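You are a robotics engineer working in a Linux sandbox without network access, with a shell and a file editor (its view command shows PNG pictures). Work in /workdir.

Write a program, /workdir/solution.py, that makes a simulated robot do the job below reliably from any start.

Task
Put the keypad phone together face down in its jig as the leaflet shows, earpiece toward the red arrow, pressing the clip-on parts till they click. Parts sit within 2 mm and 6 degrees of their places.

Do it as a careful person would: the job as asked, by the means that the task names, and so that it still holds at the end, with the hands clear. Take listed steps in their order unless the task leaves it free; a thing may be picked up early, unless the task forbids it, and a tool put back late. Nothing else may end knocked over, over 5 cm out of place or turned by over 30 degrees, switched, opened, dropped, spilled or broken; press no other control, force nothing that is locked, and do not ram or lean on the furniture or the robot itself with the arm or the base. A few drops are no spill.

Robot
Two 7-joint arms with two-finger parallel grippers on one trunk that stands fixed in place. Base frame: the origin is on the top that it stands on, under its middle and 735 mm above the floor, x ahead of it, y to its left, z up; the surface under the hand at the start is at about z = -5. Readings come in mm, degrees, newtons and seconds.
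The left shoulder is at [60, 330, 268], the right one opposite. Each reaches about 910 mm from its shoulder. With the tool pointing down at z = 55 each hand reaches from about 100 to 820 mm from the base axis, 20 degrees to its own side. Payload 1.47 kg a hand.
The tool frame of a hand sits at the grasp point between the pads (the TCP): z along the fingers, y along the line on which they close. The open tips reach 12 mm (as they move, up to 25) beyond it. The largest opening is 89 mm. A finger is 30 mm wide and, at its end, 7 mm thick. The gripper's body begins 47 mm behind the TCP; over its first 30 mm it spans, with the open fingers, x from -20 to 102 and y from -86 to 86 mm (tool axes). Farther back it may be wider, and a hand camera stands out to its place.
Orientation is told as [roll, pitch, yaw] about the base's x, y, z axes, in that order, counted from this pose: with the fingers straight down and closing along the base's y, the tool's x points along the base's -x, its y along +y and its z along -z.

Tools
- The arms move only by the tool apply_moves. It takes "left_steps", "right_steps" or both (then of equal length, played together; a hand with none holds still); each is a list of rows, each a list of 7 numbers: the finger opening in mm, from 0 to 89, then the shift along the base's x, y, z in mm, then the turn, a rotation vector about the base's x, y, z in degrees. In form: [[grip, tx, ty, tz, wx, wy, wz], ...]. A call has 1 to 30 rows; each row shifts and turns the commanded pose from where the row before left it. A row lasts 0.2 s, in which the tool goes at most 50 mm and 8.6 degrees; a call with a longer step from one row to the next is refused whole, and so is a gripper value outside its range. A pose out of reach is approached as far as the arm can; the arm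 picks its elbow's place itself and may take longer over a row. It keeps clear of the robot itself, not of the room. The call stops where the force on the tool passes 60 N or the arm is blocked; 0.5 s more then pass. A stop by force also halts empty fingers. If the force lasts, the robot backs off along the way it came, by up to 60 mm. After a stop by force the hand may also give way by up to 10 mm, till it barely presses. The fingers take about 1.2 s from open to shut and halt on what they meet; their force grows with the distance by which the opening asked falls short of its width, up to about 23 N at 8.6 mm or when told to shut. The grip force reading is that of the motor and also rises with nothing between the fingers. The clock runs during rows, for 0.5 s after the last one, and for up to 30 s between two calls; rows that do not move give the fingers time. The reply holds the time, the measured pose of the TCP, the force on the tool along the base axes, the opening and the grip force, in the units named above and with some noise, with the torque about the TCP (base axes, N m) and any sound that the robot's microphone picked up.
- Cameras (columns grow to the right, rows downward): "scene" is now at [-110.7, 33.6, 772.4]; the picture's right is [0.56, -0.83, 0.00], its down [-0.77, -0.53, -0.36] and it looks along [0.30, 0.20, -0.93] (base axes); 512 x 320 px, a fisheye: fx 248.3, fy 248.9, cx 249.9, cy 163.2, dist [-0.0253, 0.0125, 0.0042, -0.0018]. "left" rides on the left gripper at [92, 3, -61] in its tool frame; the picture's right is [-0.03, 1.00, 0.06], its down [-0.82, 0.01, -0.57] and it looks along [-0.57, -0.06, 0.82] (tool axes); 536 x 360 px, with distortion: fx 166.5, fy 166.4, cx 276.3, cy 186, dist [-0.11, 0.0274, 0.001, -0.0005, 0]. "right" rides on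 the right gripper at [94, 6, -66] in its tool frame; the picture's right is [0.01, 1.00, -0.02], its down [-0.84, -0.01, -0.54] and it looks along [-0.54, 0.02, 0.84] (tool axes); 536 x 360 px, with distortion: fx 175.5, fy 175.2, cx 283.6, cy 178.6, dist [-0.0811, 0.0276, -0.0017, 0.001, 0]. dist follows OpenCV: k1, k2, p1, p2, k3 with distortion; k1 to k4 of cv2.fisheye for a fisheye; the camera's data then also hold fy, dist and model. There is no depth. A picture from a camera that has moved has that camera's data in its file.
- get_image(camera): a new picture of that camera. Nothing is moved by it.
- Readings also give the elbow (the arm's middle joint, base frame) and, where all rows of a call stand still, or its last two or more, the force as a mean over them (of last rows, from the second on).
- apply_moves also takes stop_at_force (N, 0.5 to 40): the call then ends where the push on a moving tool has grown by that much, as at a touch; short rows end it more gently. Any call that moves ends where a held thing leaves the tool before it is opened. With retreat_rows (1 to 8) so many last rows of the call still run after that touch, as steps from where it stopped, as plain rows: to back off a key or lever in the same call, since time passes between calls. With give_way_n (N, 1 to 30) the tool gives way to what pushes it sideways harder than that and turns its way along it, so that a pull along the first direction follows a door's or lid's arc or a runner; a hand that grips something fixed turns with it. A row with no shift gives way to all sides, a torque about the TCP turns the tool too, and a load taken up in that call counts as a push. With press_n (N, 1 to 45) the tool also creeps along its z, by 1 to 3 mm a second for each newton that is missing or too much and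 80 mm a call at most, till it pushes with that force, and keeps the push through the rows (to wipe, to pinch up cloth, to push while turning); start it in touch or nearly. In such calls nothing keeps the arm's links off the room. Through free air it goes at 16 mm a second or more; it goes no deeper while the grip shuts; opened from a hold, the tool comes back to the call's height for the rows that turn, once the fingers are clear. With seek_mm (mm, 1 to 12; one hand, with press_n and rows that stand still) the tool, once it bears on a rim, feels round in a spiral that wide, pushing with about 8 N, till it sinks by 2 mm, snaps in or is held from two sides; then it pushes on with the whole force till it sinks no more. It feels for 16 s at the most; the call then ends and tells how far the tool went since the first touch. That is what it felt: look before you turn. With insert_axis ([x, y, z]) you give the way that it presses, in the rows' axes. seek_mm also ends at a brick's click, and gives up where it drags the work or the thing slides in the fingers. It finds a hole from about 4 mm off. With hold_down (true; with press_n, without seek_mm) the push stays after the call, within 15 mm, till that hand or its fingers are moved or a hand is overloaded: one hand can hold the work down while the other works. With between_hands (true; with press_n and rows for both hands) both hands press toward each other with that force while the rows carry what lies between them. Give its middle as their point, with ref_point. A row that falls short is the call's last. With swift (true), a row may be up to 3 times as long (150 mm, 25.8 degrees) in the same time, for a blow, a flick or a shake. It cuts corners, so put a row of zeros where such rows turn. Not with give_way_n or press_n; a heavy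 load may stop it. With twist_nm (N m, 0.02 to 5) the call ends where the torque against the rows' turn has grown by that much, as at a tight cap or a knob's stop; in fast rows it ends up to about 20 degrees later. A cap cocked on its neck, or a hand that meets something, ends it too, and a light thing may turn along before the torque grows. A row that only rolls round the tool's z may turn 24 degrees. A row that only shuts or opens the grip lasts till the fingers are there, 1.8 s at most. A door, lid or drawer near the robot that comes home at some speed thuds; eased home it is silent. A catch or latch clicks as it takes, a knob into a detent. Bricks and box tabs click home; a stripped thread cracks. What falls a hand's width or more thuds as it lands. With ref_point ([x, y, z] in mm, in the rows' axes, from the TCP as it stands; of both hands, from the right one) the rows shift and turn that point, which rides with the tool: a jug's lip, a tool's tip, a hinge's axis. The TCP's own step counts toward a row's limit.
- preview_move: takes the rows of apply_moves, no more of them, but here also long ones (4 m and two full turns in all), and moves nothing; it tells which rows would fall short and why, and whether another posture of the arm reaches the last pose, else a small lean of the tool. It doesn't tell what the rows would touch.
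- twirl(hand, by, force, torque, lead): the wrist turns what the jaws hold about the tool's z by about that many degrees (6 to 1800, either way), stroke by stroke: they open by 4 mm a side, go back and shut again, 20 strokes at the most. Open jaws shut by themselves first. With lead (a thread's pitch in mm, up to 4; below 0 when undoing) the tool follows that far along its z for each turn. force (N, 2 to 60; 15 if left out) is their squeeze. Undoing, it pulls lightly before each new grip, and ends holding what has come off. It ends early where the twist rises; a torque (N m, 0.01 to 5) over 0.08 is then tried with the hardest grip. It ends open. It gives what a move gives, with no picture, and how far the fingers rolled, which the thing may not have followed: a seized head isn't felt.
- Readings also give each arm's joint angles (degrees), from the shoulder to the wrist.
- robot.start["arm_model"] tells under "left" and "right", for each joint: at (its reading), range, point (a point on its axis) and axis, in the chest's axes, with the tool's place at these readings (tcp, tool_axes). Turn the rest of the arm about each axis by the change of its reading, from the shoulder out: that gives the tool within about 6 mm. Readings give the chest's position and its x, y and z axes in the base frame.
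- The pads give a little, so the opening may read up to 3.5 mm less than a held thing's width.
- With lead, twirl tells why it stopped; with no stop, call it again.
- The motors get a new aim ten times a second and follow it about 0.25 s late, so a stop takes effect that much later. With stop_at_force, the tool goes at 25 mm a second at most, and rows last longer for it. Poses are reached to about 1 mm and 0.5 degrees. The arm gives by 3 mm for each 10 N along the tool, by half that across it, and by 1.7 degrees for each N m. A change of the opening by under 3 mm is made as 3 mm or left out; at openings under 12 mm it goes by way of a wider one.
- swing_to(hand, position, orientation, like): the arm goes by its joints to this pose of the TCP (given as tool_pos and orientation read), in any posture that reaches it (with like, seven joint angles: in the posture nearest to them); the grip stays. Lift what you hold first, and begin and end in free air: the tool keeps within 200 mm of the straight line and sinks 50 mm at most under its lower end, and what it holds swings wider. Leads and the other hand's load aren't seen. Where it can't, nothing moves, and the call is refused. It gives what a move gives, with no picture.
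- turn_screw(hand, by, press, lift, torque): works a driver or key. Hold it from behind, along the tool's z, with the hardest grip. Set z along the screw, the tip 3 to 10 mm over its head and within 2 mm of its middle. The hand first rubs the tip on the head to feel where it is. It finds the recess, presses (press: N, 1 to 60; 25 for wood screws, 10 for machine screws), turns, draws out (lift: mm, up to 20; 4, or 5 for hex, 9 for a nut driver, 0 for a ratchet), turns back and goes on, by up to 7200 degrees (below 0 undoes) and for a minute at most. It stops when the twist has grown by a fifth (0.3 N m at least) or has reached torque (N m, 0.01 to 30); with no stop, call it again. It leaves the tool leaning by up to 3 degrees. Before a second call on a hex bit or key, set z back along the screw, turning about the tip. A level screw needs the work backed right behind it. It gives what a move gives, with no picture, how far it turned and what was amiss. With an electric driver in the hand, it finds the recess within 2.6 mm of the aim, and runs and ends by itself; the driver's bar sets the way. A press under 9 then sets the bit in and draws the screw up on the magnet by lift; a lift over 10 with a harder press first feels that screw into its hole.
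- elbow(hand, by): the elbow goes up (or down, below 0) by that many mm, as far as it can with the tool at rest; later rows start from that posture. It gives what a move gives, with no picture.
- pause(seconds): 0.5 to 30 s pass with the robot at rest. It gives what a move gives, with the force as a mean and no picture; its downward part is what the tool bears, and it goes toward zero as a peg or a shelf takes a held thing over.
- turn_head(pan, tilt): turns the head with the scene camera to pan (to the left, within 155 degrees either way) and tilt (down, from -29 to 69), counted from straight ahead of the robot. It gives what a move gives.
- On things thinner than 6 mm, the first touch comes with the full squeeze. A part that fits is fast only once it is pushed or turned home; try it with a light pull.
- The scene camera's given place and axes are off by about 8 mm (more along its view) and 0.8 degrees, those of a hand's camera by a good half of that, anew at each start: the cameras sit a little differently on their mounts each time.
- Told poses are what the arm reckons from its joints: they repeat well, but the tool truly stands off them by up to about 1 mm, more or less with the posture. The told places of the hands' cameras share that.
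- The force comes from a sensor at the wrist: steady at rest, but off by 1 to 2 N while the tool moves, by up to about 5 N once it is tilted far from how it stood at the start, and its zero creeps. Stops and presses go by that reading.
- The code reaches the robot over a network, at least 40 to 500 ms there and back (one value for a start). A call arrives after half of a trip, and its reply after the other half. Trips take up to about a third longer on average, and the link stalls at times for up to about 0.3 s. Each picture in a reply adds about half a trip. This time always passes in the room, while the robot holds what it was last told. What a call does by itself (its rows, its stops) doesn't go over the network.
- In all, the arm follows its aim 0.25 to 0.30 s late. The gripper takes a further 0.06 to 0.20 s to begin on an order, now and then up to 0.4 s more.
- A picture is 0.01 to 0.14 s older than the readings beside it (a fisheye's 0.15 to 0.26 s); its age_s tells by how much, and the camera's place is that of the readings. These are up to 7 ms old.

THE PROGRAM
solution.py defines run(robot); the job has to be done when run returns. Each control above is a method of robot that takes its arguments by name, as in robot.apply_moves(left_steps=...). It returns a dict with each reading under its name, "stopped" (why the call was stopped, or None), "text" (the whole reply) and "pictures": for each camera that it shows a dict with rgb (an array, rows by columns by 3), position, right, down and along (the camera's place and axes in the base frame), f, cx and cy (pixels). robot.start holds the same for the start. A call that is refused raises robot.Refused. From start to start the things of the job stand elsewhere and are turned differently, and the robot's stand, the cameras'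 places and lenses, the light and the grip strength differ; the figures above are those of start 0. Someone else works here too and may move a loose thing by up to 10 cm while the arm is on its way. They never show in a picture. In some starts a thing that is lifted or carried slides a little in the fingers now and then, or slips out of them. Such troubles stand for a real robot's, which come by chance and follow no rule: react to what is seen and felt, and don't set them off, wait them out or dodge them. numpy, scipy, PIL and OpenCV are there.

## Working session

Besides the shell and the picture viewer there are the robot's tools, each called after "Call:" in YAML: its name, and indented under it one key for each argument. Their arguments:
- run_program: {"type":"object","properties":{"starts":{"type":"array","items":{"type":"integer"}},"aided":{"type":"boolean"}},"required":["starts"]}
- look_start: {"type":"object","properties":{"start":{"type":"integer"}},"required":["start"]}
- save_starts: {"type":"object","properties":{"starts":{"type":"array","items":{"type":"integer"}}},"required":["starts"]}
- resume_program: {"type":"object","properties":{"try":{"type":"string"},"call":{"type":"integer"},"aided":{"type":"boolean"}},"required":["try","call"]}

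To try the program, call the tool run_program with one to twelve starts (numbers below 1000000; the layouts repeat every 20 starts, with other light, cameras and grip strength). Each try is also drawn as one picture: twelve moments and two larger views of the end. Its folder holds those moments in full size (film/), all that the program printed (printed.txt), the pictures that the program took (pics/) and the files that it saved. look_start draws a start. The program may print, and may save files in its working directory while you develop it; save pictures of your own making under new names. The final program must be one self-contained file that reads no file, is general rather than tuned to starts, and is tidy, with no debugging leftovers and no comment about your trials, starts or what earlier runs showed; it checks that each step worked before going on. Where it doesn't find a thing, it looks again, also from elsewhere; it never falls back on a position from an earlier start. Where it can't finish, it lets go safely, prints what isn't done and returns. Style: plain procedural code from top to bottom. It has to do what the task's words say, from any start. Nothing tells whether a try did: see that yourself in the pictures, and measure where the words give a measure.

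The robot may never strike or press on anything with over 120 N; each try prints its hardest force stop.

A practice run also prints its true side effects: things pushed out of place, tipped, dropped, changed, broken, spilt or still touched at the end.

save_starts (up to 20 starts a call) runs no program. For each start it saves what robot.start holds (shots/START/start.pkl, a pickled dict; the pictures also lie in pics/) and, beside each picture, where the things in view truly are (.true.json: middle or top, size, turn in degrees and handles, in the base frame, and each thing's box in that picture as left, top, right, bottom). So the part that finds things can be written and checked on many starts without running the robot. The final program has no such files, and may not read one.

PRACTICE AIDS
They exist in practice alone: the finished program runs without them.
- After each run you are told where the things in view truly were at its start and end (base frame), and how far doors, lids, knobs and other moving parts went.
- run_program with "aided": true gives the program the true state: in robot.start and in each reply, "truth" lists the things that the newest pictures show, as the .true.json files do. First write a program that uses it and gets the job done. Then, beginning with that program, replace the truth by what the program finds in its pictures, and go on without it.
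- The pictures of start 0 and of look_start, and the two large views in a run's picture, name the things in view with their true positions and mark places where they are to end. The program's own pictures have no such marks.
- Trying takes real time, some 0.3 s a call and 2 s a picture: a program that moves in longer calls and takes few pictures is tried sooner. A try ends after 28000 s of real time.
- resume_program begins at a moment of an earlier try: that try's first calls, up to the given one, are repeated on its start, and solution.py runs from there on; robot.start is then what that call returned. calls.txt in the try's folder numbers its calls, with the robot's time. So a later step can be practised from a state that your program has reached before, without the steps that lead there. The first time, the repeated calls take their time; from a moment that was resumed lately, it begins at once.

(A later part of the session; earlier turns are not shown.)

```bash
cd /workdir && cat src/h_find.py src/z_run.py
```

```text
# ---------------------------------------------------------------- finding the parts

def upright_turns(name):
    repeats = STEPS[name]["repeats"]
    return turns_about_z(repeats / np.ceil(repeats * np.linalg.norm(SIZES[name]) / 680), repeats)


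def tumbled_turns(name):
    """The turns of a small part that lies on its back or on a side."""
    tips = [(180, 0, 0), (90, 0, 0), (0, 90, 0)] if SIZES[name].max() < 35 else []
    return [turn for tip in tips for turn in turns_about_z(18, 360, pose(turn=tip))]


def best_fit(views, name, guesses, leeway, around):
    """The best (agreement, pose) that the guessed poses lead to."""
    stages = (3, 2, 2, 1, 1, 1) if SIZES[name].max() > 50 else (2, 1, 1, 1, 1)
    frames = [right_way_round(views, name, fit(views, name, guess, leeway, around, stages), around)
              for guess in guesses]
    return best_of((agreement(views, name, frame, around), frame) for frame in frames)


def aim_of(cell, view):
    """The middle of what a view shows of the bench."""
    eye, along = view["pose"][:3, 3], view["pose"][:3, 2]
    return eye + along * 0.7 * (cell["floor"] + PEDESTAL - eye[2]) / along[2]


def rivals(cell, name, frame):
    """The untouched parts that are thought to stand just where another one is sighted."""
    return [other for other, place in others(cell["places"], name)
            if not {name, other} & {"jig", *cell["handled"]} and np.linalg.norm((place - frame)[:2, 3]) < 15]


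def credit(cell, name, frame):
    """A sighting counts less at another part's place; that of a small part also at a decoy, or if oddly tumbled."""
    doubts = 1.5 * len(rivals(cell, name, frame))
    if SIZES[name].max() < 35:
        gaps = [np.linalg.norm((points - middle_of(name, frame))[:, :2], axis=1).min() for points in cell["decoys"]]
        doubts += sum(gap < 6 for gap in gaps) + int(frame[2, 2] < 0.8 and name not in cell["handled"])
    return 0.82 ** doubts


def scan(cell, views, name):
    """The best (agreement, pose) of a part that stands on a pedestal anywhere in the views."""
    floors, found = [cell["floor"] + PEDESTAL], []
    rough = [(*pair, view) for view in views
             for pair in search([view], name, aim_of(cell, view), 150, floors, upright_turns(name), 2)]
    for _, frame, view in sorted(rough, key=lambda entry: -entry[0])[:5]:
        guesses = search([view], name, frame[:3, 3], SIZES[name][0] / 2, floors, upright_turns(name), 2)
        score, frame = best_fit([view], name, [guess for _, guess in guesses], (4, 4, 2, 1, 1, 8), assembly(cell))
        found.append((score * credit(cell, name, frame), frame))
        if found[-1][0] > PLAIN:
            break
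    return best_of(found)


def note_sighting(cell, name, score, frame):
    """Take a likely sighting for a part's place, which is then no other part's."""
    if score > LIKELY:
        for rival in rivals(cell, name, frame):
            del cell["places"][rival], cell["pedestals"][rival]
        cell["places"][name] = frame
        cell["pedestals"].setdefault(name, pedestal_under(cell, name))


def survey(cell, views, names):
    """Note where the parts lie; look again from the other side for those that aren't clear."""
    unclear = {}
    found = {}  #D
    for name in names:
        score, frame = scan(cell, views, name)
        found[name] = score, frame  #D
        if score > SURE:
            note_sighting(cell, name, score, frame)
        else:
            unclear[name] = score, frame
    if unclear:
        cell["strays"].update(unclear)
        views = [view for hand in hands_in_turn(cell) for view in sweep(cell, hand, False)]
    for name, first in unclear.items():
        sightings = [hunt(cell, [view], name, aim_of(cell, view), 150) for view in views]
        found[name] = best_of([first, *sightings])  #D
        note_sighting(cell, name, *best_of([first, *sightings]))
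    say("survey", *[f"{n[:7]} {s:.2f}" + (f" {off(n, F)}" if F is not None and truth(n) and (np.abs(off(n, F)[:3]).max() > 4) else "") + "," for n, (s, F) in found.items()])  #D
    say("unclear", *unclear) if unclear else 0  #D


def pedestal_under(cell, name):
    """Points on the top of the pedestal that a part stands on; the long ones run along the board."""
    size, frame = SIZES[name], cell["places"][name]
    frame = level_pose(frame[:3, 3], yaw_of(cell["bench"] if size[1] > 100 else frame))
    half = np.maximum(0.6 * size, size - 14) / 2 - 1
    spots = list(product(*(np.linspace(-reach, reach, int(reach) + 1) for reach in half[:2]), [0]))
    return at_height(placed(frame, spots)[:, :2], cell["floor"] + PEDESTAL + STEPS[name]["hollow"])


def hands_in_turn(cell):
    return sorted(SIDES, key=lambda hand: hand != cell["working"])


def strain(cell, hand, frame):
    """How ill a pose suits a hand: from 100 on, it is out of reach, or too close to the leaflet or the robot."""
    least, reach = sorted(reach_of(hand, point) for point in placed(frame, [(0, 0, 0), WRIST]))
    twist = abs(twist_of(hand, frame))
    rim = placed(frame, [(-115, 0, 0), (0, 90, 0), (0, -90, 0), (90, 0, 0)])
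    ahead = placed(np.linalg.inv(cell["bench"]), rim[:3])[:, 1].max()
    cramped = min(np.linalg.norm(rim[:, :2] - post, axis=1).min() for post in [(0, 0), *SHOULDERS.values()])
    barred = any(hand == other and np.linalg.norm((frame - spot)[:2] * (30, 30, 30, 1)) < 30
                 for other, spot in cell["barred"])
    faults = [barred or least < NEAREST or reach > FARTHEST, ahead > 195, cramped < 85 or frame[0, 3] < 178]
    return (100 * sum(faults) + 3 * max(twist - 140, 0) + twist / 100 + max(reach - 560, 0) / 8 + reach / 50
            + max(140 - cramped, 0) / 5)


def close_views(cell, hand, over, length):
    """A steep view and then a slanting one of what lies under a pose of the hand."""
    over = level_pose((*over[:2, 3], max(cell["floor"] + 58, over[2, 3] + 22)), yaw_of(over))
    beyond = 70 - length / 4
    spots = [over @ pose(shift) for shift in [(beyond, 0, 0), (25, 45, 0), (25, -45, 0), (0, 50, 0), (0, -50, 0)]]
    cell["grip"][hand], views = 89, []
    for spot in (min(spots, key=lambda spot: strain(cell, hand, spot) // 100), over):
        hop(cell, hand, spot)
        views.append(take_view(cell, hand))
    return views


def level_leeway(mm):
    return mm, mm, 0.001, 0.001, 0.001, mm


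def track_jig(cell, views, leeway, nearby, needed=0.45):
    """Follow small shifts of the jig and of the large parts in it. Tells whether the views show it there.

    Its height is followed too, since the arm reckons heights a little differently in each posture.
    """
    stages, leeway = (3, 2, 1, 1, 1) if leeway > 1 else (1, 1, 1), (leeway, leeway, 0.3, 0.001, 0.001, leeway)
    score, jig = fit_jig(cell, views, cell["places"]["jig"], leeway, stages, nearby)
    DBG["jig"] = f"jig {score:.2f} {between(cell['places']['jig'], jig)[[0, 1, 2, 5]].round(1)}"  #D
    if score < needed:
        cell["checked"] = None
        return False
    cell["places"]["jig"] = jig
    cell["floor"] = cell["floors"][cell["working"]] = jig[2, 3]
    for name, frame in [pair for pair in assembly(cell, "jig") if pair[0] in HOSTS][-1:]:
        frame = fit(views, name, frame, level_leeway(0.05), assembly(cell, name) + nearby, (1, 1))
        cell["seated"][name] = np.linalg.solve(jig, frame)
    return True


def check_seats(cell, loose):
    """Take the parts that no longer show in their seats off the list, unless the loose one may hide them."""
    views, place = cell.pop("overview", []), cell["places"][loose]
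    for name, frame in assembly(cell)[::-1]:
        if not views or name in HOSTS or STEPS[name]["clips"]:
            break
        gap = np.linalg.norm(placed(place, SURFACES[loose]) - middle_of(name, frame), axis=1).min()
        score = agreement(views, name, frame, [*assembly(cell, name), (loose, place)])
        say("  seat", name, round(score, 2), "gap", round(gap)) if score < 0.7 else 0  #D
        if gap > SIZES[loose][0] / 2 and score < 0.45:
            print(f"The {name} seems to have left its seat.")
            cell["places"][name] = frame
            del cell["seated"][name]


def check_jig(cell, hand, yaw):
    """Measure the jig with this hand's camera, and look for it if it isn't in its place any more."""
    use(cell, hand)
    for needed in (SURE, LIKELY, LIKELY):
        views = close_views(cell, hand, cell["places"]["jig"] @ level_pose((0, 0, 50), yaw), SIZES["jig"][1])
        if track_jig(cell, views, 3, [], needed):
            cell["checked"], cell["overview"] = hand, views
            say("check", cell["working"], DBG["jig"])  #D
            return
        say("check failed", hand, DBG["jig"])  #D
        found = find_jig(cell, hand)
        cell["places"]["jig"] = level_pose((*found[:2, 3], cell["floor"]), yaw_of(found))
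    raise Trouble("the jig can't be measured")


def rests(cell, name, frame):
    """Whether a part can lie like this: in its seat, or neither sunk into other things nor floating over them."""
    if frame[2, 2] > 0.9 and np.linalg.norm((seat_of(cell, name) - frame)[:3, 3]) < 3:
        return True
    heights = height_map(cell, name, 2)
    solid = cv2.erode(heights, np.ones((9, 9)))
    solid[solid < cell["floor"] + 1] -= 8
    points = np.concatenate([EDGES[name], SURFACES[name] * (1, 1, 0)])
    return (clearance(solid, frame, points) > -3 - 2 * STEPS[name]["hollow"]
            and clearance(height_map(cell, name, 2, PEDESTAL, True), frame, points) < 3)


def judged(cell, views, name, guesses, leeway):
    """The best (agreement, pose) that a search's results lead to; a pose in which nothing can lie counts less."""
    score, frame = best_fit(views, name, [guess for _, guess in guesses], leeway, assembly(cell))
    return score * credit(cell, name, frame) * (1 if rests(cell, name, frame) else 0.7), frame


def hunt(cell, views, name, spot, radius):
    """The best (agreement, pose) of a part that lies anyhow about a spot."""
    heights, found = height_map(cell, name, 2), []
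    leans = [pose(turn=np.multiply(axis, size)) for axis in [(1, 0, 0), (0, 1, 0)] for size in (-24, -11, 11, 24)]
    rough = [(*pair, ground) for turns, count in [(upright_turns(name), 3), (tumbled_turns(name), 2)]
             for ground in ("board", "case")
             for pair in search(views[:1], name, spot, radius, cell["floor"] + np.r_[12, 2, 22], turns, count, ground)]
    for _, frame, ground in sorted(rough, key=lambda entry: -entry[0]):
        under = heights[map_cells(placed(frame, SURFACES[name]))]
        floors = np.arange(under.min() - 8, max(under.max(), cell["floor"] + PEDESTAL) + 3, 2)
        guesses = search(views, name, middle_of(name, frame), 12, floors, [frame, *(frame @ leans)], 2, ground, 0.25)
        found.append(judged(cell, views, name, guesses, (4, 4, 4, 9, 9, 9)))
        say("     ", ground, round(_, 2), round(found[-1][0], 2), off(name, found[-1][1]), round(found[-1][1][2, 2], 1)) if DBG.get("verbose") else 0  #D
        if found[-1][0] > PLAIN:
            break
    return best_of(found)


def measure(cell, views, name, last):
    """The best (agreement, pose) of a part, where it was last or lying anyhow about there."""
    spot, floor = middle_of(name, last), placed(last, EDGES[name])[:, 2].min()
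    near = judged(cell, views, name, search(views, name, spot, 10, [floor], turns_about_z(3, 12, last), 1),
                  (4, 4, 4, 3, 3, 8))
    if near[0] > SURE and lies_flat(name, near[1]):
        return near
    say("  near", round(near[0], 2), off(name, near[1]))  #D
    return best_of([near, hunt(cell, views, name, spot, 60)])


def lies_flat(name, frame):
    rise = np.linalg.norm(frame[2, :2] * SIZES[name][:2])
    return frame[2, 2] > 0.99 and rise < 1.7 + SIZES[name].max() / 150


def on_pedestal(cell, name):
    frame = cell["places"][name]
    return lies_flat(name, frame) and abs(frame[2, 3] - cell["floor"] - PEDESTAL) < 2


def note_pedestal(cell, name):
    """An untouched part shows where its pedestal is, unless it has strayed from it, as onto another part."""
    if on_pedestal(cell, name):
        top = pedestal_under(cell, name)
        for other, points in cell["pedestals"].items():
            if other == name or np.linalg.norm((points.mean(0) - top.mean(0))[:2]) < SIZES[name][:2].min() / 2:
                cell["pedestals"][other] = top
    else:
        cell["strays"].add(name)


def inspect(cell, name):
    """Look at a part from close by, with the hand that suits it best. Tells the agreement of what is found."""
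    for look in range(4 * (name in cell["places"])):
        hand, jaws, last = choose_grasp(cell, name)
        use(cell, hand)
        if cell["checked"] != hand:
            check_jig(cell, hand, jaws)
        spot, views, frame = middle_of(name, last), [], last
        first, *rest = [level_pose(spot + (0, 0, 20), yaw_of(last) + jaws + turn) for turn in (0, 90, -90, 180)]
        second = min(rest, key=lambda over: strain(cell, hand, over) // 30)
        for over in sorted([first, second], key=lambda over: strain(cell, hand, over) // 100):
            views = close_views(cell, hand, over, SIZES[name].max()) + views
            DBG["jig"] = ""  #D
            if np.all(np.abs(placed(np.linalg.inv(cell["places"]["jig"]), spot)) < (50, 85, 60)):
                track_jig(cell, views, 3, [(name, frame)])
            score, frame = measure(cell, views, name, frame)
            say("locate", name, hand, round(score, 2), off(name, frame), "foot", round(frame[2, 3] - cell["floor"], 2), "" if frame[2, 2] > 0.9 else round(frame[2, 2], 1), DBG["jig"]); DBG["views"][-1]["scene"] = assembly(cell) + [(name, frame)]; DBG["views"][-1]["last"] = last  #D
            near = np.linalg.norm((middle_of(name, frame) - spot)[:2]) < 20
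            if score > SURE or (score > LIKELY and not near):
                break
        if score > LIKELY:
            cell["places"][name] = laid_flat(cell, views, name, frame) if lies_flat(name, frame) else frame
        if not near:
            cell["sought"].discard(name)
        suited = look > 0 or choose_grasp(cell, name)[0] == hand
        if cell["checked"] == hand and (near and suited or score < LIKELY):
            return score
    return 0


def seek(cell, name, earlier):
    """Look all over the bench for a sighting of a part that beats an earlier agreement. Tells the best one."""
    place, score = cell["places"].get(name), 0
    try:
        survey(cell, [view for hand in hands_in_turn(cell) for view in sweep(cell, hand, True)], [name])
        score = inspect(cell, name)
    finally:
        if score < LIKELY and cell["places"].get(name) is not place:
            cell["decoys"].append(placed(cell["places"][name], EDGES[name]))
        if earlier > max(score, LIKELY):
            cell["places"][name] = place
    return inspect(cell, name) if earlier > max(score, LIKELY) else score


def locate(cell, name):
    """Find exactly how a part lies, and make sure of it where that is in doubt."""
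    score = inspect(cell, name)
    # Any dark edge looks a little like a small part on its side.
    if score < LIKELY or (score < PLAIN and cell["places"][name][2, 2] < 0.8 and name not in cell["sought"]):
        score = seek(cell, name, score)
        cell["sought"].add(name)
    if score < LIKELY:
        raise Missing(f"the {name} is nowhere to be seen")
    if name not in cell["handled"]:
        note_pedestal(cell, name)


def laid_flat(cell, views, name, frame):
    """The pose of a part that lies flat, on a known surface if it is near enough to one."""
    foot = frame[2, 3] - cell["floor"]
    known = min(0, PEDESTAL, PLATE, STEPS[name]["seat"][2, 3], key=lambda level: abs(level - foot))
    rise = np.clip(known - foot, -0.8, 0.8) * (abs(known - foot) < 1.5)
    guess = level_pose(frame[:3, 3] + (0, 0, rise), yaw_of(frame))
    return fit(views, name, guess, level_leeway(2), assembly(cell), (1, 1, 1))


# ---------------------------------------------------------------- the job

def look_round(cell):
    """Calibrate the cameras of both hands and note where the parts lie."""
    views = []
    for hand in ("right", "left"):
        if hand not in cell["mount"]:
            calibrate(cell, hand)
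        cell.setdefault("bench", cell["places"]["jig"])
        views += sweep(cell, hand, True)
    survey(cell, views, STEPS)
    return True


def withdraw(cell):
    """Take both hands clear of the bench."""
    for hand in hands_in_turn(cell):
        park(cell, hand)
    return True


def run(robot):
    cell = {
        # The arms: the last reply, the hand at work, what it holds, how wide that is, and the clicks heard.
        "robot": robot, "reading": robot.start, "grip": dict.fromkeys(SIDES, 89), "working": None, "load": None,
        "width": 0, "clicks": 0, "insertions": 0,
        # The cameras, the board's height as each arm reckons it, and the hand that has measured the jig last.
        "mount": {}, "blur": dict.fromkeys(SIDES, 0.9), "floor": TABLE_Z + 8, "floors": {}, "checked": None,
        # Where things lie on the bench, the parts whose pedestals may be elsewhere, and where parts sit in the jig.
        "places": {}, "pedestals": {}, "strays": set(), "seated": {"jig": np.eye(4)},
        # What has been tried: spots to lay parts on, poses out of reach or blocked, and misleading sights.
        "spots": [], "barred": [], "bumps": [], "decoys": [], "suspects": [], "sought": set(), "handled": set()}
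    cell["aim"] = {hand: hand_pose(cell, hand) for hand in SIDES}
    resumed = resume(cell)  #D
    try:
        if not resumed:  #D
            persist(cell, "parking", 3, withdraw)  #D
            persist(cell, "looking round", 4, look_round)  #D
        #F persist(cell, "parking", 3, withdraw)
        #F persist(cell, "looking round", 4, look_round)
        for _ in range(2 * len(STEPS)):
            for name in pending(cell)[:1]:
                cell["clicks"] = cell["insertions"] = 0
                persist(cell, name, 24, work_on, name)
            if DBG.get("last") in cell["seated"]: break  #D
    except Trouble as trouble:
        print(f"Giving up ({trouble}).")
    print("Not put in: " + ", ".join(pending(cell)) if pending(cell) else "The phone is put together.")
    try:
        persist(cell, "parking", 3, withdraw)
    except Trouble:
        print("The hands could not be taken clear.")
```

```bash
cd /workdir && cat src/a_head.py src/b_shapes.py src/c_geom.py src/c_table.py src/d_fit.py
```

```text
"""Assemble the keypad phone face down in its jig, in the order of the leaflet."""
from itertools import product

import cv2
import numpy as np
from scipy import fft
from scipy.spatial import cKDTree
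from scipy.spatial.transform import Rotation


# ---------------------------------------------------------------- shapes of the parts
# A part's frame: x across the phone, y toward the earpiece, z up from the part's foot (mm).

COLOURS = {
    "board": (118, 120, 123), "metal": (170, 170, 170), "white": (210, 207, 195), "grey": (148, 148, 148),
    "case": (62, 62, 66), "ridge": (68, 68, 72), "black": (38, 38, 38), "hole": (35, 35, 35),
    "red": (150, 48, 56), "green": (55, 115, 65), "circuit": (50, 74, 56), "orange": (200, 85, 35),
    "amber": (180, 110, 35), "gold": (195, 150, 55), "yellow": (190, 150, 35), "blue": (45, 80, 160),
}
PAINTS = list(COLOURS)
HIDDEN, PALE, OWN = 1, 3 * PAINTS.index("case"), 3 * len(PAINTS)
WALL_SHADE = 0.6
PALETTE, FLAT_PALETTE = (np.array([np.multiply(colour, shade) for colour in 2 * list(COLOURS.values())
                                   for shade in (1, wall, wall)], np.float32) for wall in (WALL_SHADE, 0.85))


def outline(width, length, radius=0.0, x=0.0, y=0.0):
    """Counter-clockwise rounded rectangle, in short pieces so that a lens may bend its sides."""
    corners = []
    for quarter, (sx, sy) in enumerate([(1, 1), (-1, 1), (-1, -1), (1, -1)]):
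        for angle in np.radians(90 * quarter + np.linspace(0, 90, 7 if radius else 1)):
            corners.append((x + sx * (width / 2 - radius) + radius * np.cos(angle),
                            y + sy * (length / 2 - radius) + radius * np.sin(angle)))
    corners = np.array(corners)
    return np.concatenate([np.linspace(a, b, int(np.ceil(np.linalg.norm(b - a) / 8 - 1e-6)), endpoint=False)
                           for a, b in zip(corners, np.roll(corners, -1, 0))])


def circle(radius, x=0.0, y=0.0):
    return outline(2 * radius, 2 * radius, radius, x, y)


def solid(colour, foot, top, *rings, holes=()):
    """Upright prisms over the rings; with foot == top they are flat prints."""
    rings = [*rings, *(hole[::-1] for hole in holes)]
    ends = np.cumsum([len(ring) for ring in rings])
    following = np.concatenate([np.roll(indices, -1) for indices in np.split(np.arange(ends[-1]), ends[:-1])])
    return {"paint": PAINTS.index(colour), "foot": foot, "top": top,
            "points": np.concatenate(rings), "following": following, "breaks": ends[:-1]}


def edge_points(shape):
    """Points along the edges of a shape, 2 mm apart at most."""
    points = [(*(a + (b - a) * share), z)
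              for part in shape for a, b in zip(part["points"], part["points"][part["following"]])
              for share in np.arange(0, 1, 2 / np.linalg.norm(b - a)) for z in {part["foot"], part["top"]}]
    return np.array(points)


def top_points(shape):
    """Points all over the tops of a shape, 4 mm apart."""
    points = []
    for part in shape:
        inside = np.zeros((200, 200), np.uint8)
        cv2.fillPoly(inside, np.split(np.round(part["points"] + 100).astype(np.int32), part["breaks"]), 1)
        points.append(np.insert(np.argwhere(cv2.erode(inside, None)[::4, ::4].T) * 4.0 - 100, 2, part["top"], 1))
    return np.concatenate(points)


def jig_corner(sx, sy):
    ring = np.array([(28.6, 46.2), (33.7, 46.2), (33.7, 57), (33.7, 68.7), (23, 68.7), (12.2, 68.7),
                     (12.2, 63.6), (28.6, 63.6)]) * (sx, sy)
    return ring[::sx * sy]


PLATE, PEDESTAL, PHONE_TOP = 16, 8, 37
POSTS = [(-19, 55.7), (19, 55.7), (0, -56.5)]
SHAPES = {
    "jig": [
        solid("metal", 0, PLATE, outline(102.8, 170.8, 5.7)),
        solid("red", 16.2, 16.2, np.array([(-7.8, 73.1), (7.8, 73.1), (0, 83.1)])),
        solid("white", 16, 19, *(jig_corner(sx, sy) for sx in (-1, 1) for sy in (-1, 1)))],
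    "front shell": [
        solid("case", 0, 2, outline(56, 126, 5),
              holes=[outline(43, 35, y=28.1), outline(40, 33, y=-33.5), circle(8, y=-4),
                     outline(10, 9, x=-17.5, y=-4), outline(10, 9, x=17.5, y=-4)]),
        solid("ridge", 2, 4, outline(56, 126, 5), outline(19.8, 10.8, y=55),
              holes=[outline(52, 122, 3), outline(17.2, 8.2, y=55)]),
        solid("ridge", 2, 10.5, *(circle(1.7, *post) for post in POSTS))],
    "red call key": [solid("red", 0, 2.4, outline(9, 8, 1)), solid("red", 2.4, 7.7, outline(13, 12, 1))],
    "green call key": [solid("green", 0, 2.4, outline(9, 8, 1)), solid("green", 2.4, 7.7, outline(13, 12, 1))],
    "round menu key": [
        solid("grey", 0, 2.4, circle(7.5)), solid("grey", 2.4, 7.7, circle(9.5)), solid("black", 7.9, 7.9, circle(2))],
    "keypad": [
        solid("white", 0, 2.4, outline(39, 32, 1)),
        solid("white", 2.4, 7.7, outline(46, 38, 1)),
        solid("black", 7.9, 7.9, *(circle(1.6, 12.6 * i, 3.8 * j) for i in (-1, 0, 1) for j in (-3, -1, 1, 3))),
        solid("blue", 7.9, 7.9, outline(40, 2.5, y=16.75))],
    "display": [
        solid("black", 0, 2.4, outline(42, 34)),
        solid("metal", 2.4, 7.7, outline(45.8, 39.8, 0.5)),
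        solid("white", 7.9, 7.9, outline(42, 10, y=13)),
        solid("amber", 7.9, 7.9, outline(18, 14.4, y=-12.2))],
    "earpiece": [solid("black", 0, 5.3, outline(16, 7, 0.8)), solid("gold", 5.6, 5.6, outline(12.3, 5))],
    "circuit board": [
        solid("circuit", 0, 1.6, outline(50, 120, 3), holes=[circle(2.5, *post) for post in POSTS]),
        solid("metal", 1.6, 3.2, outline(36, 48, y=2.1)),
        solid("white", 1.6, 3.6, outline(15.8, 15.8, y=45.2), outline(33.8, 17.8, y=-42),
              holes=[outline(13, 13, y=45.2), outline(31, 15, y=-42)])],
    "ringer speaker": [
        solid("black", 0, 5.3, outline(29.8, 13.8, 0.8)), solid("metal", 5.6, 5.6, outline(24.3, 10, 4.2))],
    "camera": [
        solid("black", 0, 5.4, outline(12, 12, 0.6)), solid("metal", 5.4, 6, circle(4.3)),
        solid("hole", 6.1, 6.1, circle(2.9))],
    "rear frame": [
        solid("case", 0, 7.8, outline(56, 126, 5)),
        solid("gold", 8.1, 8.1, *(outline(2.5, 4.5, x=x, y=28.2) for x in (-4, 0, 4))),
        solid("ridge", 7.8, 10.8, *(outline(1.5, 9, x=x, y=y) for x in (-20.3, 20.3) for y in (-22.9, 27.1))),
        solid("ridge", 7.8, 13.2, outline(51, 28.9, 3, y=46.05), outline(51, 33.1, 3, y=-43.95)),
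        solid("hole", 13.25, 13.25, circle(4.8, y=45.2))],
    "battery": [
        solid("black", 0, 6, outline(38, 58, 1.3)),
        solid("white", 6.2, 6.2, outline(30.3, 29.4, y=-7.2)),
        solid("yellow", 6.2, 6.2, outline(36.4, 5.3, y=20.8)),
        solid("gold", 6.2, 6.2, *(outline(2.7, 3.7, x=x, y=26.5) for x in (-4, 0, 4)))],
    "back cover": [
        solid("orange", 0, 8, outline(56, 126, 5)),
        solid("hole", 8.05, 8.05, circle(5, y=45.2)),
        solid("black", 8.2, 8.2, *(outline(1.2, 10, x=3 * i, y=-42) for i in range(-3, 4)))],
}
EDGES = {name: edge_points(shape) for name, shape in SHAPES.items()}
SIZES = {name: points.max(0) * (2, 2, 1) for name, points in EDGES.items()}
SURFACES = {name: np.concatenate([EDGES[name], top_points(shape)]) for name, shape in SHAPES.items()}

# ---------------------------------------------------------------- poses and projection

def pose(position=(0, 0, 0), turn=(0, 0, 0)):
    """4 x 4 pose from a position and a rotation vector in degrees."""
    matrix = np.eye(4)
    matrix[:3, :3] = Rotation.from_rotvec(turn, degrees=True).as_matrix()
    matrix[:3, 3] = position
    return matrix


def level_pose(position, yaw):
    return pose(position, (0, 0, yaw))


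def moved(frame, step):
    """The frame after a shift and a turn (six numbers) along its own axes."""
    return frame @ pose(step[:3], step[3:])


def between(frame, other):
    """The six numbers that move the frame to the other one."""
    step = np.linalg.solve(frame, other)
    return np.r_[step[:3, 3], Rotation.from_matrix(step[:3, :3]).as_rotvec(degrees=True)]


def placed(frame, points):
    return np.asarray(points, float) @ frame[:3, :3].T + frame[:3, 3]


def at_height(points, z):
    return np.column_stack([points, np.broadcast_to(z, len(points))])


def wrapped(angle):
    return (angle + 180) % 360 - 180


def yaw_of(frame):
    return np.degrees(np.arctan2(-frame[0, 1], frame[1, 1]))


def tilt_of(frame):
    return np.degrees(np.arccos(min(1.0, abs(frame[2, 2]))))


def middle_of(name, frame):
    return placed(frame, (0, 0, SIZES[name][2] / 2))


def lens(view, points):
    """Pixels of points given in the camera's frame."""
    depth = np.maximum(points[..., 2], 0.3 * np.hypot(points[..., 0], points[..., 1]) + 1e-6)
    x, y, k = points[..., 0] / depth, points[..., 1] / depth, view["dist"]
    r2 = x * x + y * y
    if view["model"] == "fisheye":
        angle = np.arctan(np.sqrt(r2))
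        gain = angle * np.polyval([*k[3::-1], 1], angle ** 2) / np.sqrt(r2 + 1e-12)
        u, v = x * gain, y * gain
    else:
        edge = np.minimum(r2, 1.7 * (view["cx"] ** 2 + view["cy"] ** 2) / view["f"] ** 2)
        gain = np.polyval([k[4], k[1], k[0], 1], edge)
        u = x * gain + 2 * k[2] * x * y + k[3] * (r2 + 2 * x * x)
        v = y * gain + k[2] * (r2 + 2 * y * y) + 2 * k[3] * x * y
    return np.stack([view["f"] * u + view["cx"], view["fy"] * v + view["cy"]], -1)


def project(view, points):
    """Pixels of points given in the base frame."""
    return lens(view, (points - view["pose"][:3, 3]) @ view["pose"][:3, :3])


def draw(things, to_pixels, eye, size):
    """Face labels of (name, pose) things seen from the eye.

    A label is 3 * paint, + 1 or 2 on side walls, + OWN on the last thing; it is HIDDEN where others cover
    that thing. Walls are cut into slices, and slices and lids are painted from the lowest up.
    """
    layers = []
    for index, (name, frame) in enumerate(things):
        sight = placed(np.linalg.inv(frame), eye)
        level = middle_of(name, frame)[2] + abs(SIZES[name][2] / 2 - sight[2])
        for part in SHAPES[name]:
            label = 3 * part["paint"] + OWN * (index == len(things) - 1)
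            cuts = np.linspace(part["foot"], part["top"], 1 + int(np.ceil((part["top"] - part["foot"]) / 2.5)))
            ring, following = part["points"], part["following"]
            pixels = to_pixels(placed(frame, np.stack([at_height(ring, z) for z in cuts])))
            pixels = np.round(pixels * 16).astype(np.int32)
            side, line = ring[following] - ring, sight[:2] - ring
            facing = side[:, 1] * line[:, 0] > side[:, 0] * line[:, 1]
            across = np.abs(side[:, 0]) > np.abs(side[:, 1])
            for lower, upper, z in zip(pixels, pixels[1:], (cuts[1:] + cuts[:-1]) / 2):
                walls = np.stack([upper, upper[following], lower[following], lower], 1)
                layers.append((level - abs(z - sight[2]), walls[facing & across], label + 1))
                layers.append((level - abs(z - sight[2]), walls[facing & ~across], label + 2))
            if not part["foot"] <= sight[2] <= part["top"]:
                end = -1 if sight[2] > part["top"] else 0
                if end or len(cuts) > 1:
                    layers.append((level - abs(cuts[end] - sight[2]), np.split(pixels[end], part["breaks"]), label))
    labels, own = np.zeros((2, *size[::-1]), np.uint8)
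    for _, polygons, label in sorted(layers, key=lambda layer: layer[0]):
        if len(polygons):
            cv2.fillPoly(labels, polygons, label, shift=4)
            if label >= OWN and len(things) > 1:
                cv2.fillPoly(own, polygons, OWN, shift=4)
    labels[labels < own] = HIDDEN
    return labels


# ---------------------------------------------------------------- the steps of the leaflet

def fitting(host, seat, depth, tips, pat, jaws=(90, 270), repeats=360, shift=(0, 0), slack=6, lead=0, squeeze=0,
            hollow=0, clips=False, thin=False):
    """How a part goes in.

    host, seat: the part that guides it, and its place over the jig's plate; depth: how far it sinks in.
    tips, shift: how far above its foot and off its middle the fingers take it; jaws: their yaws.
    pat: the height, over its foot, at which shut fingers meet it; repeats: the turn after which it is the same.
    slack: how much the fingers may open at the seat; lead: how far ahead of it its way in begins.
    squeeze: how much a soft part may be narrowed; hollow: how far its pedestal may reach up into it.
    clips: whether it has to be pressed till it clicks; thin: whether it can only be taken while it lies flat.
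    """
    return {"host": host, "seat": pose(np.add(seat, (0, 0, PLATE))), "depth": depth, "tips": tips, "pat": pat,
            "jaws": jaws, "repeats": repeats, "shift": shift, "slack": slack, "lead": lead,
            "squeeze": squeeze, "hollow": hollow, "clips": clips, "thin": thin}


STEPS = {
    "front shell": fitting("jig", (0, 0, 0), 3, 0.7, 2.2, thin=True),
    "red call key": fitting("front shell", (-17.5, -4, 0), 2, 2.2, 7.7, jaws=(0, 180), repeats=180, shift=(8, 0)),
    "green call key": fitting("front shell", (17.5, -4, 0), 2, 2.2, 7.7, jaws=(0, 180), repeats=180, shift=(-8, 0)),
    "round menu key": fitting("front shell", (0, -4, 0), 2, 2.2, 7.7, jaws=(0, 180), repeats=3),
    "keypad": fitting("front shell", (0, -33.5, 0), 2, 1.5, 7.7, squeeze=1),
    "display": fitting("front shell", (0, 28.1, 0), 2, 4, 7.7),
    "earpiece": fitting("front shell", (0, 55, 2.2), 2, 1.7, 5.7, jaws=(90,), repeats=180, shift=(0, 9.5), slack=3,
                        lead=20),
    "circuit board": fitting("front shell", (0, 0, 7.9), 3, -2, 3.2, thin=True),
    "ringer speaker": fitting("circuit board", (0, -42, 10), 2, 2.2, 5.3, repeats=180, clips=True),
    "camera": fitting("circuit board", (0, 45.2, 10), 2, 2.2, 5.4, repeats=90, clips=True),
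    "rear frame": fitting("front shell", (0, 0, 4.8), 5, 0.7, 7.8, hollow=8, clips=True),
    "battery": fitting("rear frame", (0, 2.1, 12.9), 5.4, 0.7, 6, clips=True),
    "back cover": fitting("rear frame", (0, 0, 12.7), 5.4, 0.7, 8, hollow=7, clips=True),
}
HOSTS = {step["host"] for step in STEPS.values()}


# ---------------------------------------------------------------- fitting a shape to pictures

TILE = 4
SHADE_POWERS = {"front shell": 0.55, "circuit board": 0.9, "battery": 0.75}


def coverage(view, things, low, size, shrink):
    """The faces that things show in a window of the picture, and how much of each pixel they fill."""
    fine = int(np.clip(np.sqrt(5e5 / size.prod()), 3, 8))
    labels = draw(things, lambda points: (project(view, points) - low + 0.5) * fine / shrink - 0.5,
                  view["pose"][:3, 3], size * fine)
    faces = np.flatnonzero(np.bincount(labels[::3, ::3].ravel()))
    blur = np.hypot(view["blur"] / shrink, 0.6)
    shares = [cv2.resize(cv2.compare(labels, int(face), cv2.CMP_EQ), size, interpolation=cv2.INTER_AREA)
              for face in faces]
    return faces, np.stack([cv2.GaussianBlur(share / np.float32(255), (0, 0), blur) for share in shares])


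def edge_tiles(view, name, frame, around, shrink):
    """Small tiles along the edges of a part: their pixels and the faces that should show in them."""
    pixels = project(view, placed(frame, EDGES[name]))
    low = np.maximum(pixels.min(0).astype(int) - 2 * TILE * shrink, 0)
    size = (np.minimum(pixels.max(0).astype(int) + 3 * TILE * shrink, view["clear"].shape[::-1]) - low) // shrink
    if size.min() < 4 * TILE:
        return None
    faces, shares = coverage(view, [*around, (name, frame)], low, size, shrink)
    window = np.s_[low[1]:low[1] + size[1] * shrink, low[0]:low[0] + size[0] * shrink]
    rgb, clear = (cv2.resize(view[key][window].astype(np.float32), size, interpolation=cv2.INTER_AREA)
                  for key in ("rgb", "clear"))
    own, clear = shares[faces >= OWN], clear - 0.5 * shares[faces == HIDDEN].sum(0)
    mixed = (1 - (own ** 2).sum(0) - (1 - own.sum(0)) ** 2) * (clear > 0.99)

    rim, cell = TILE + 1, int(np.clip(np.sqrt(size.prod()) / 22, 3, 7))
    nx, ny = (size - 2 * rim) // cell
    cells = mixed[rim:rim + ny * cell, rim:rim + nx * cell].reshape(ny, cell, nx, cell).swapaxes(1, 2)
    row, column = np.nonzero(cells.max((2, 3)) > 0.4)
    if len(row) < 3:
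        return None
    best = cells[row, column].reshape(len(row), -1).argmax(1)
    row, column = row * cell + best // cell + rim, column * cell + best % cell + rim

    dy, dx = np.mgrid[-TILE:TILE + 1, -TILE:TILE + 1].reshape(2, -1)
    y, x = row[:, None] + dy, column[:, None] + dx
    weight = ((clear[y, x] > 0.99) * np.exp(-(dx ** 2 + dy ** 2) / (2 * TILE ** 2)))[..., None].astype(np.float32)
    chief = np.argsort(-shares[:, y[:, ::2], x[:, ::2]].sum(2), axis=0)[:7].T
    steps = np.arange(-rim, rim + 1)
    blocks = shares[chief[:, None, None], (row[:, None] + steps)[..., None, None],
                    (column[:, None] + steps)[:, None, :, None]]
    inner, across, down = (block.reshape(len(row), len(dx), -1) for block in (
        blocks[:, 1:-1, 1:-1], (blocks[:, 1:-1, 2:] - blocks[:, 1:-1, :-2]) / 2,
        (blocks[:, 2:, 1:-1] - blocks[:, :-2, 1:-1]) / 2))
    is_own = (faces[chief] >= OWN)[:, None]
    behind = inner * ~is_own / ((inner * ~is_own).sum(2, keepdims=True) + 1e-4)
    slopes = [(behind * (slope * is_own).sum(2, keepdims=True) - slope * is_own) * weight for slope in (across, down)]

    distances = np.linalg.norm(placed(frame, EDGES[name]) - view["pose"][:3, 3], axis=1)
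    centres = low + (np.column_stack([column, row]) + 0.5) * shrink - 0.5
    nearest = cKDTree(at_height(pixels, np.sqrt(distances - distances.min()))).query(at_height(centres, 0))[1]
    return {"faces": faces[chief], "weight": weight, "shares": inner * weight, "slopes": slopes,
            "rgb": cv2.GaussianBlur(rgb, (0, 0), 0.6)[y, x] * weight, "points": EDGES[name][nearest],
            "window": (low, size, shrink), "pixels": (y, x), "picture": rgb, "clear": clear > 0.99,
            "shown": own.sum() / (own.sum() + shares[faces == HIDDEN].sum())}


def face_colours(tiles):
    """For the faces of each tile, the colours that explain all tiles best; walls are darker than tops."""
    paints = np.unique(tiles["faces"] // 3)
    tie = (tiles["faces"][..., None] // 3 == paints) * np.where(tiles["faces"] % 3, WALL_SHADE, 1)[..., None]
    mix, rgb = (tiles["shares"] @ tie.astype(np.float32)).reshape(-1, len(paints)), tiles["rgb"].reshape(-1, 3)
    usual = PALETTE[3 * paints] * rgb.sum(0) / (mix @ PALETTE[3 * paints]).sum(0)
    return (tie @ np.linalg.solve(mix.T @ mix + np.eye(len(paints)), mix.T @ rgb + usual)).astype(np.float32)


def tones(rgb):
    """Brightness and two hues, on a scale where a change of the light only adds a constant."""
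    return np.log(rgb + np.float32(25)) @ np.array([[1, 2, 1], [1, -2, 1], [1, 0, -2]], np.float32) / 3


def resemblance(tiles, drawn):
    """How much each tile resembles a drawing of it (1 at best), and the contrast in that drawing."""
    weight = tiles["weight"]
    seen, drawn = (tones(rgb / (weight + 1e-6)) for rgb in (tiles["rgb"], drawn))
    weight = weight ** 2 / (weight ** 2).sum(1, keepdims=True)
    seen, drawn = (values - (values * weight).sum(1, keepdims=True) for values in (seen, drawn))
    contrast, found = (np.sqrt((values ** 2 * weight).sum((1, 2))) + 1e-4 for values in (drawn, seen))
    return (seen * drawn * weight).sum((1, 2)) / contrast / np.maximum(found, 0.4 * contrast), contrast


def sketch(view, things, tiles):
    """The window that the tiles come from, as the things should make it look."""
    faces, shares = coverage(view, things, *tiles["window"])
    return np.tensordot(shares, PALETTE[faces], (0, 0))


def likeness(view, tiles, around):
    """How much the tiles look like the drawn part: about 0.9 where it is, under 0.5 where it isn't."""
    (shaded, _), (flat, contrast) = (resemblance(tiles, tiles["shares"] @ palette[tiles["faces"]])
                                     for palette in (PALETTE, FLAT_PALETTE))
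    # Sun, shade and glare can reverse an edge between two pale faces.
    pale = (tiles["shares"] * (tiles["faces"] % OWN >= PALE)[:, None]).max((1, 2)) < 0.2
    match = np.max([shaded, flat, -0.8 * flat * pale], 0)
    # Edges that are better explained without the part speak against it.
    rival, _ = resemblance(tiles, sketch(view, around, tiles)[tiles["pixels"]] * tiles["weight"])
    match -= np.maximum(rival - np.maximum(match, 0.3), 0)
    return np.average(match, weights=np.minimum(contrast, 0.15) ** 2) * min(1, 0.4 + tiles["shown"])


def edge_marks(view, name, frame, around=(), shrink=1):
    """Compare the drawn part with the picture, tile by tile.

    Each tile has colours of its own, so shade and glare do little harm. It yields a point of the
    part, the pixel where that point is seen, and a 2 x 2 weight (the inverse of its uncertainty).
    """
    tiles = edge_tiles(view, name, frame, around, shrink)
    if tiles is None:
        return None
    shares, rgb, count = tiles["shares"], tiles["rgb"], len(tiles["rgb"])
    usual = face_colours(tiles)
    stiffness = np.eye(usual.shape[1], dtype=np.float32) * (32 / (np.abs(usual).max(2, keepdims=True) + 24)) ** 2
    solver = np.linalg.inv(shares.swapaxes(1, 2) @ shares + stiffness) @ shares.swapaxes(1, 2)
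    colours = usual + solver @ (rgb - shares @ usual)
    rest = (rgb - shares @ colours).reshape(count, -1, 1)
    slopes = [slope @ colours for slope in tiles["slopes"]]
    free = np.stack([(slope - shares @ (solver @ slope)).reshape(count, -1) for slope in slopes], 2)
    slopes = np.stack([slope.reshape(count, -1) for slope in slopes], 1)

    firmness, area = slopes @ free, 3 * (tiles["weight"] ** 2).sum(1, keepdims=True)
    damping = 0.02 * np.trace(firmness, axis1=1, axis2=2)[:, None, None] + (rest ** 2).sum(1, keepdims=True) / area + 1
    shift = np.linalg.solve(firmness + damping * np.eye(2), slopes @ rest)
    noise = ((rest - free @ shift) ** 2).sum(1) / area[:, 0] + 1
    values, axes = np.linalg.eigh(firmness)
    values = np.maximum(values - 0.05 * values[:, 1:], 1e-6) / (20 * noise)
    sureness = np.sqrt(values / (1 + 0.12 ** 2 * values)) / shrink
    return {"view": view, "points": tiles["points"], "weights": sureness[..., None] * axes.swapaxes(1, 2),
            "pixels": project(view, placed(frame, tiles["points"])) + shrink * shift[..., 0],
            "noise": np.log(noise).mean()}


def mark_errors(marks, frame, view=None):
    offsets = project(view or marks["view"], placed(frame, marks["points"])) - marks["pixels"]
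    return (marks["weights"] @ offsets[..., None])[..., 0]


def robust_step(errors_at, start, leeway):
    """Parameters near zero (within the leeway) that make most of the errors small."""
    values, prior = np.array(start, float), np.diag(1 / np.square(leeway))
    errors = errors_at(values)
    slopes = np.stack([(errors_at(values + 0.01 * axis) - errors) / 0.01 for axis in np.eye(len(values))], 2)
    step = np.zeros(len(values))
    for _ in range(8):
        size = np.linalg.norm(errors + slopes @ step, axis=1)
        trust = 1 / (1 + (size / max(1.5, 1.5 * np.median(size))) ** 2)
        weighted = (slopes * trust[:, None, None]).reshape(-1, len(values)).T
        firmness = weighted @ slopes.reshape(-1, len(values)) + prior
        step = -np.linalg.solve(firmness, weighted @ errors.ravel() + prior @ values)
    return values + step


def fit(views, name, guess, leeway, around=(), stages=(2, 2, 1, 1, 1, 1, 1), riders=()):
    """The pose, within about the leeway (mm, degrees) of the guess, at which a thing meets the pictures.

    The things around it stay where they are; the riders move with it, and their edges count too.
    """
    pivot, step = level_pose(middle_of(name, guess), yaw_of(guess)), np.zeros(6)
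    group = {member: np.linalg.solve(pivot, frame) for member, frame in [(name, guess), *riders]}
    for shrink in stages:
        poses = {member: moved(pivot, step) @ inside for member, inside in group.items()}
        marks = [(edge_marks(view, member, poses[member], [*around, *others(poses, member)], shrink), group[member])
                 for view in views for member in group]
        marks = [pair for pair in marks if pair[0]]
        if not marks:
            continue
        last, step = step, robust_step(
            lambda s: np.concatenate([mark_errors(mark, moved(pivot, s) @ inside) for mark, inside in marks]),
            step, leeway)
        if shrink == 1 and np.abs((step - last) * (1, 1, 1, *[SIZES[name].max() / 115] * 3)).max() < 0.04:
            break
    return moved(pivot, step) @ group[name]


def others(poses, name):
    return [pair for pair in poses.items() if pair[0] != name]


def agreement(views, name, frame, around=(), shrink=1):
    """The mean likeness of a part over the views that show it; dark parts lose some edges in the shade."""
    tiles = [edge_tiles(view, name, frame, around, shrink) for view in views]
    scores = [likeness(view, tile, around) for view, tile in zip(views, tiles) if tile]
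    return max(np.mean(scores or [0]), 0) ** SHADE_POWERS.get(name, 1)
```

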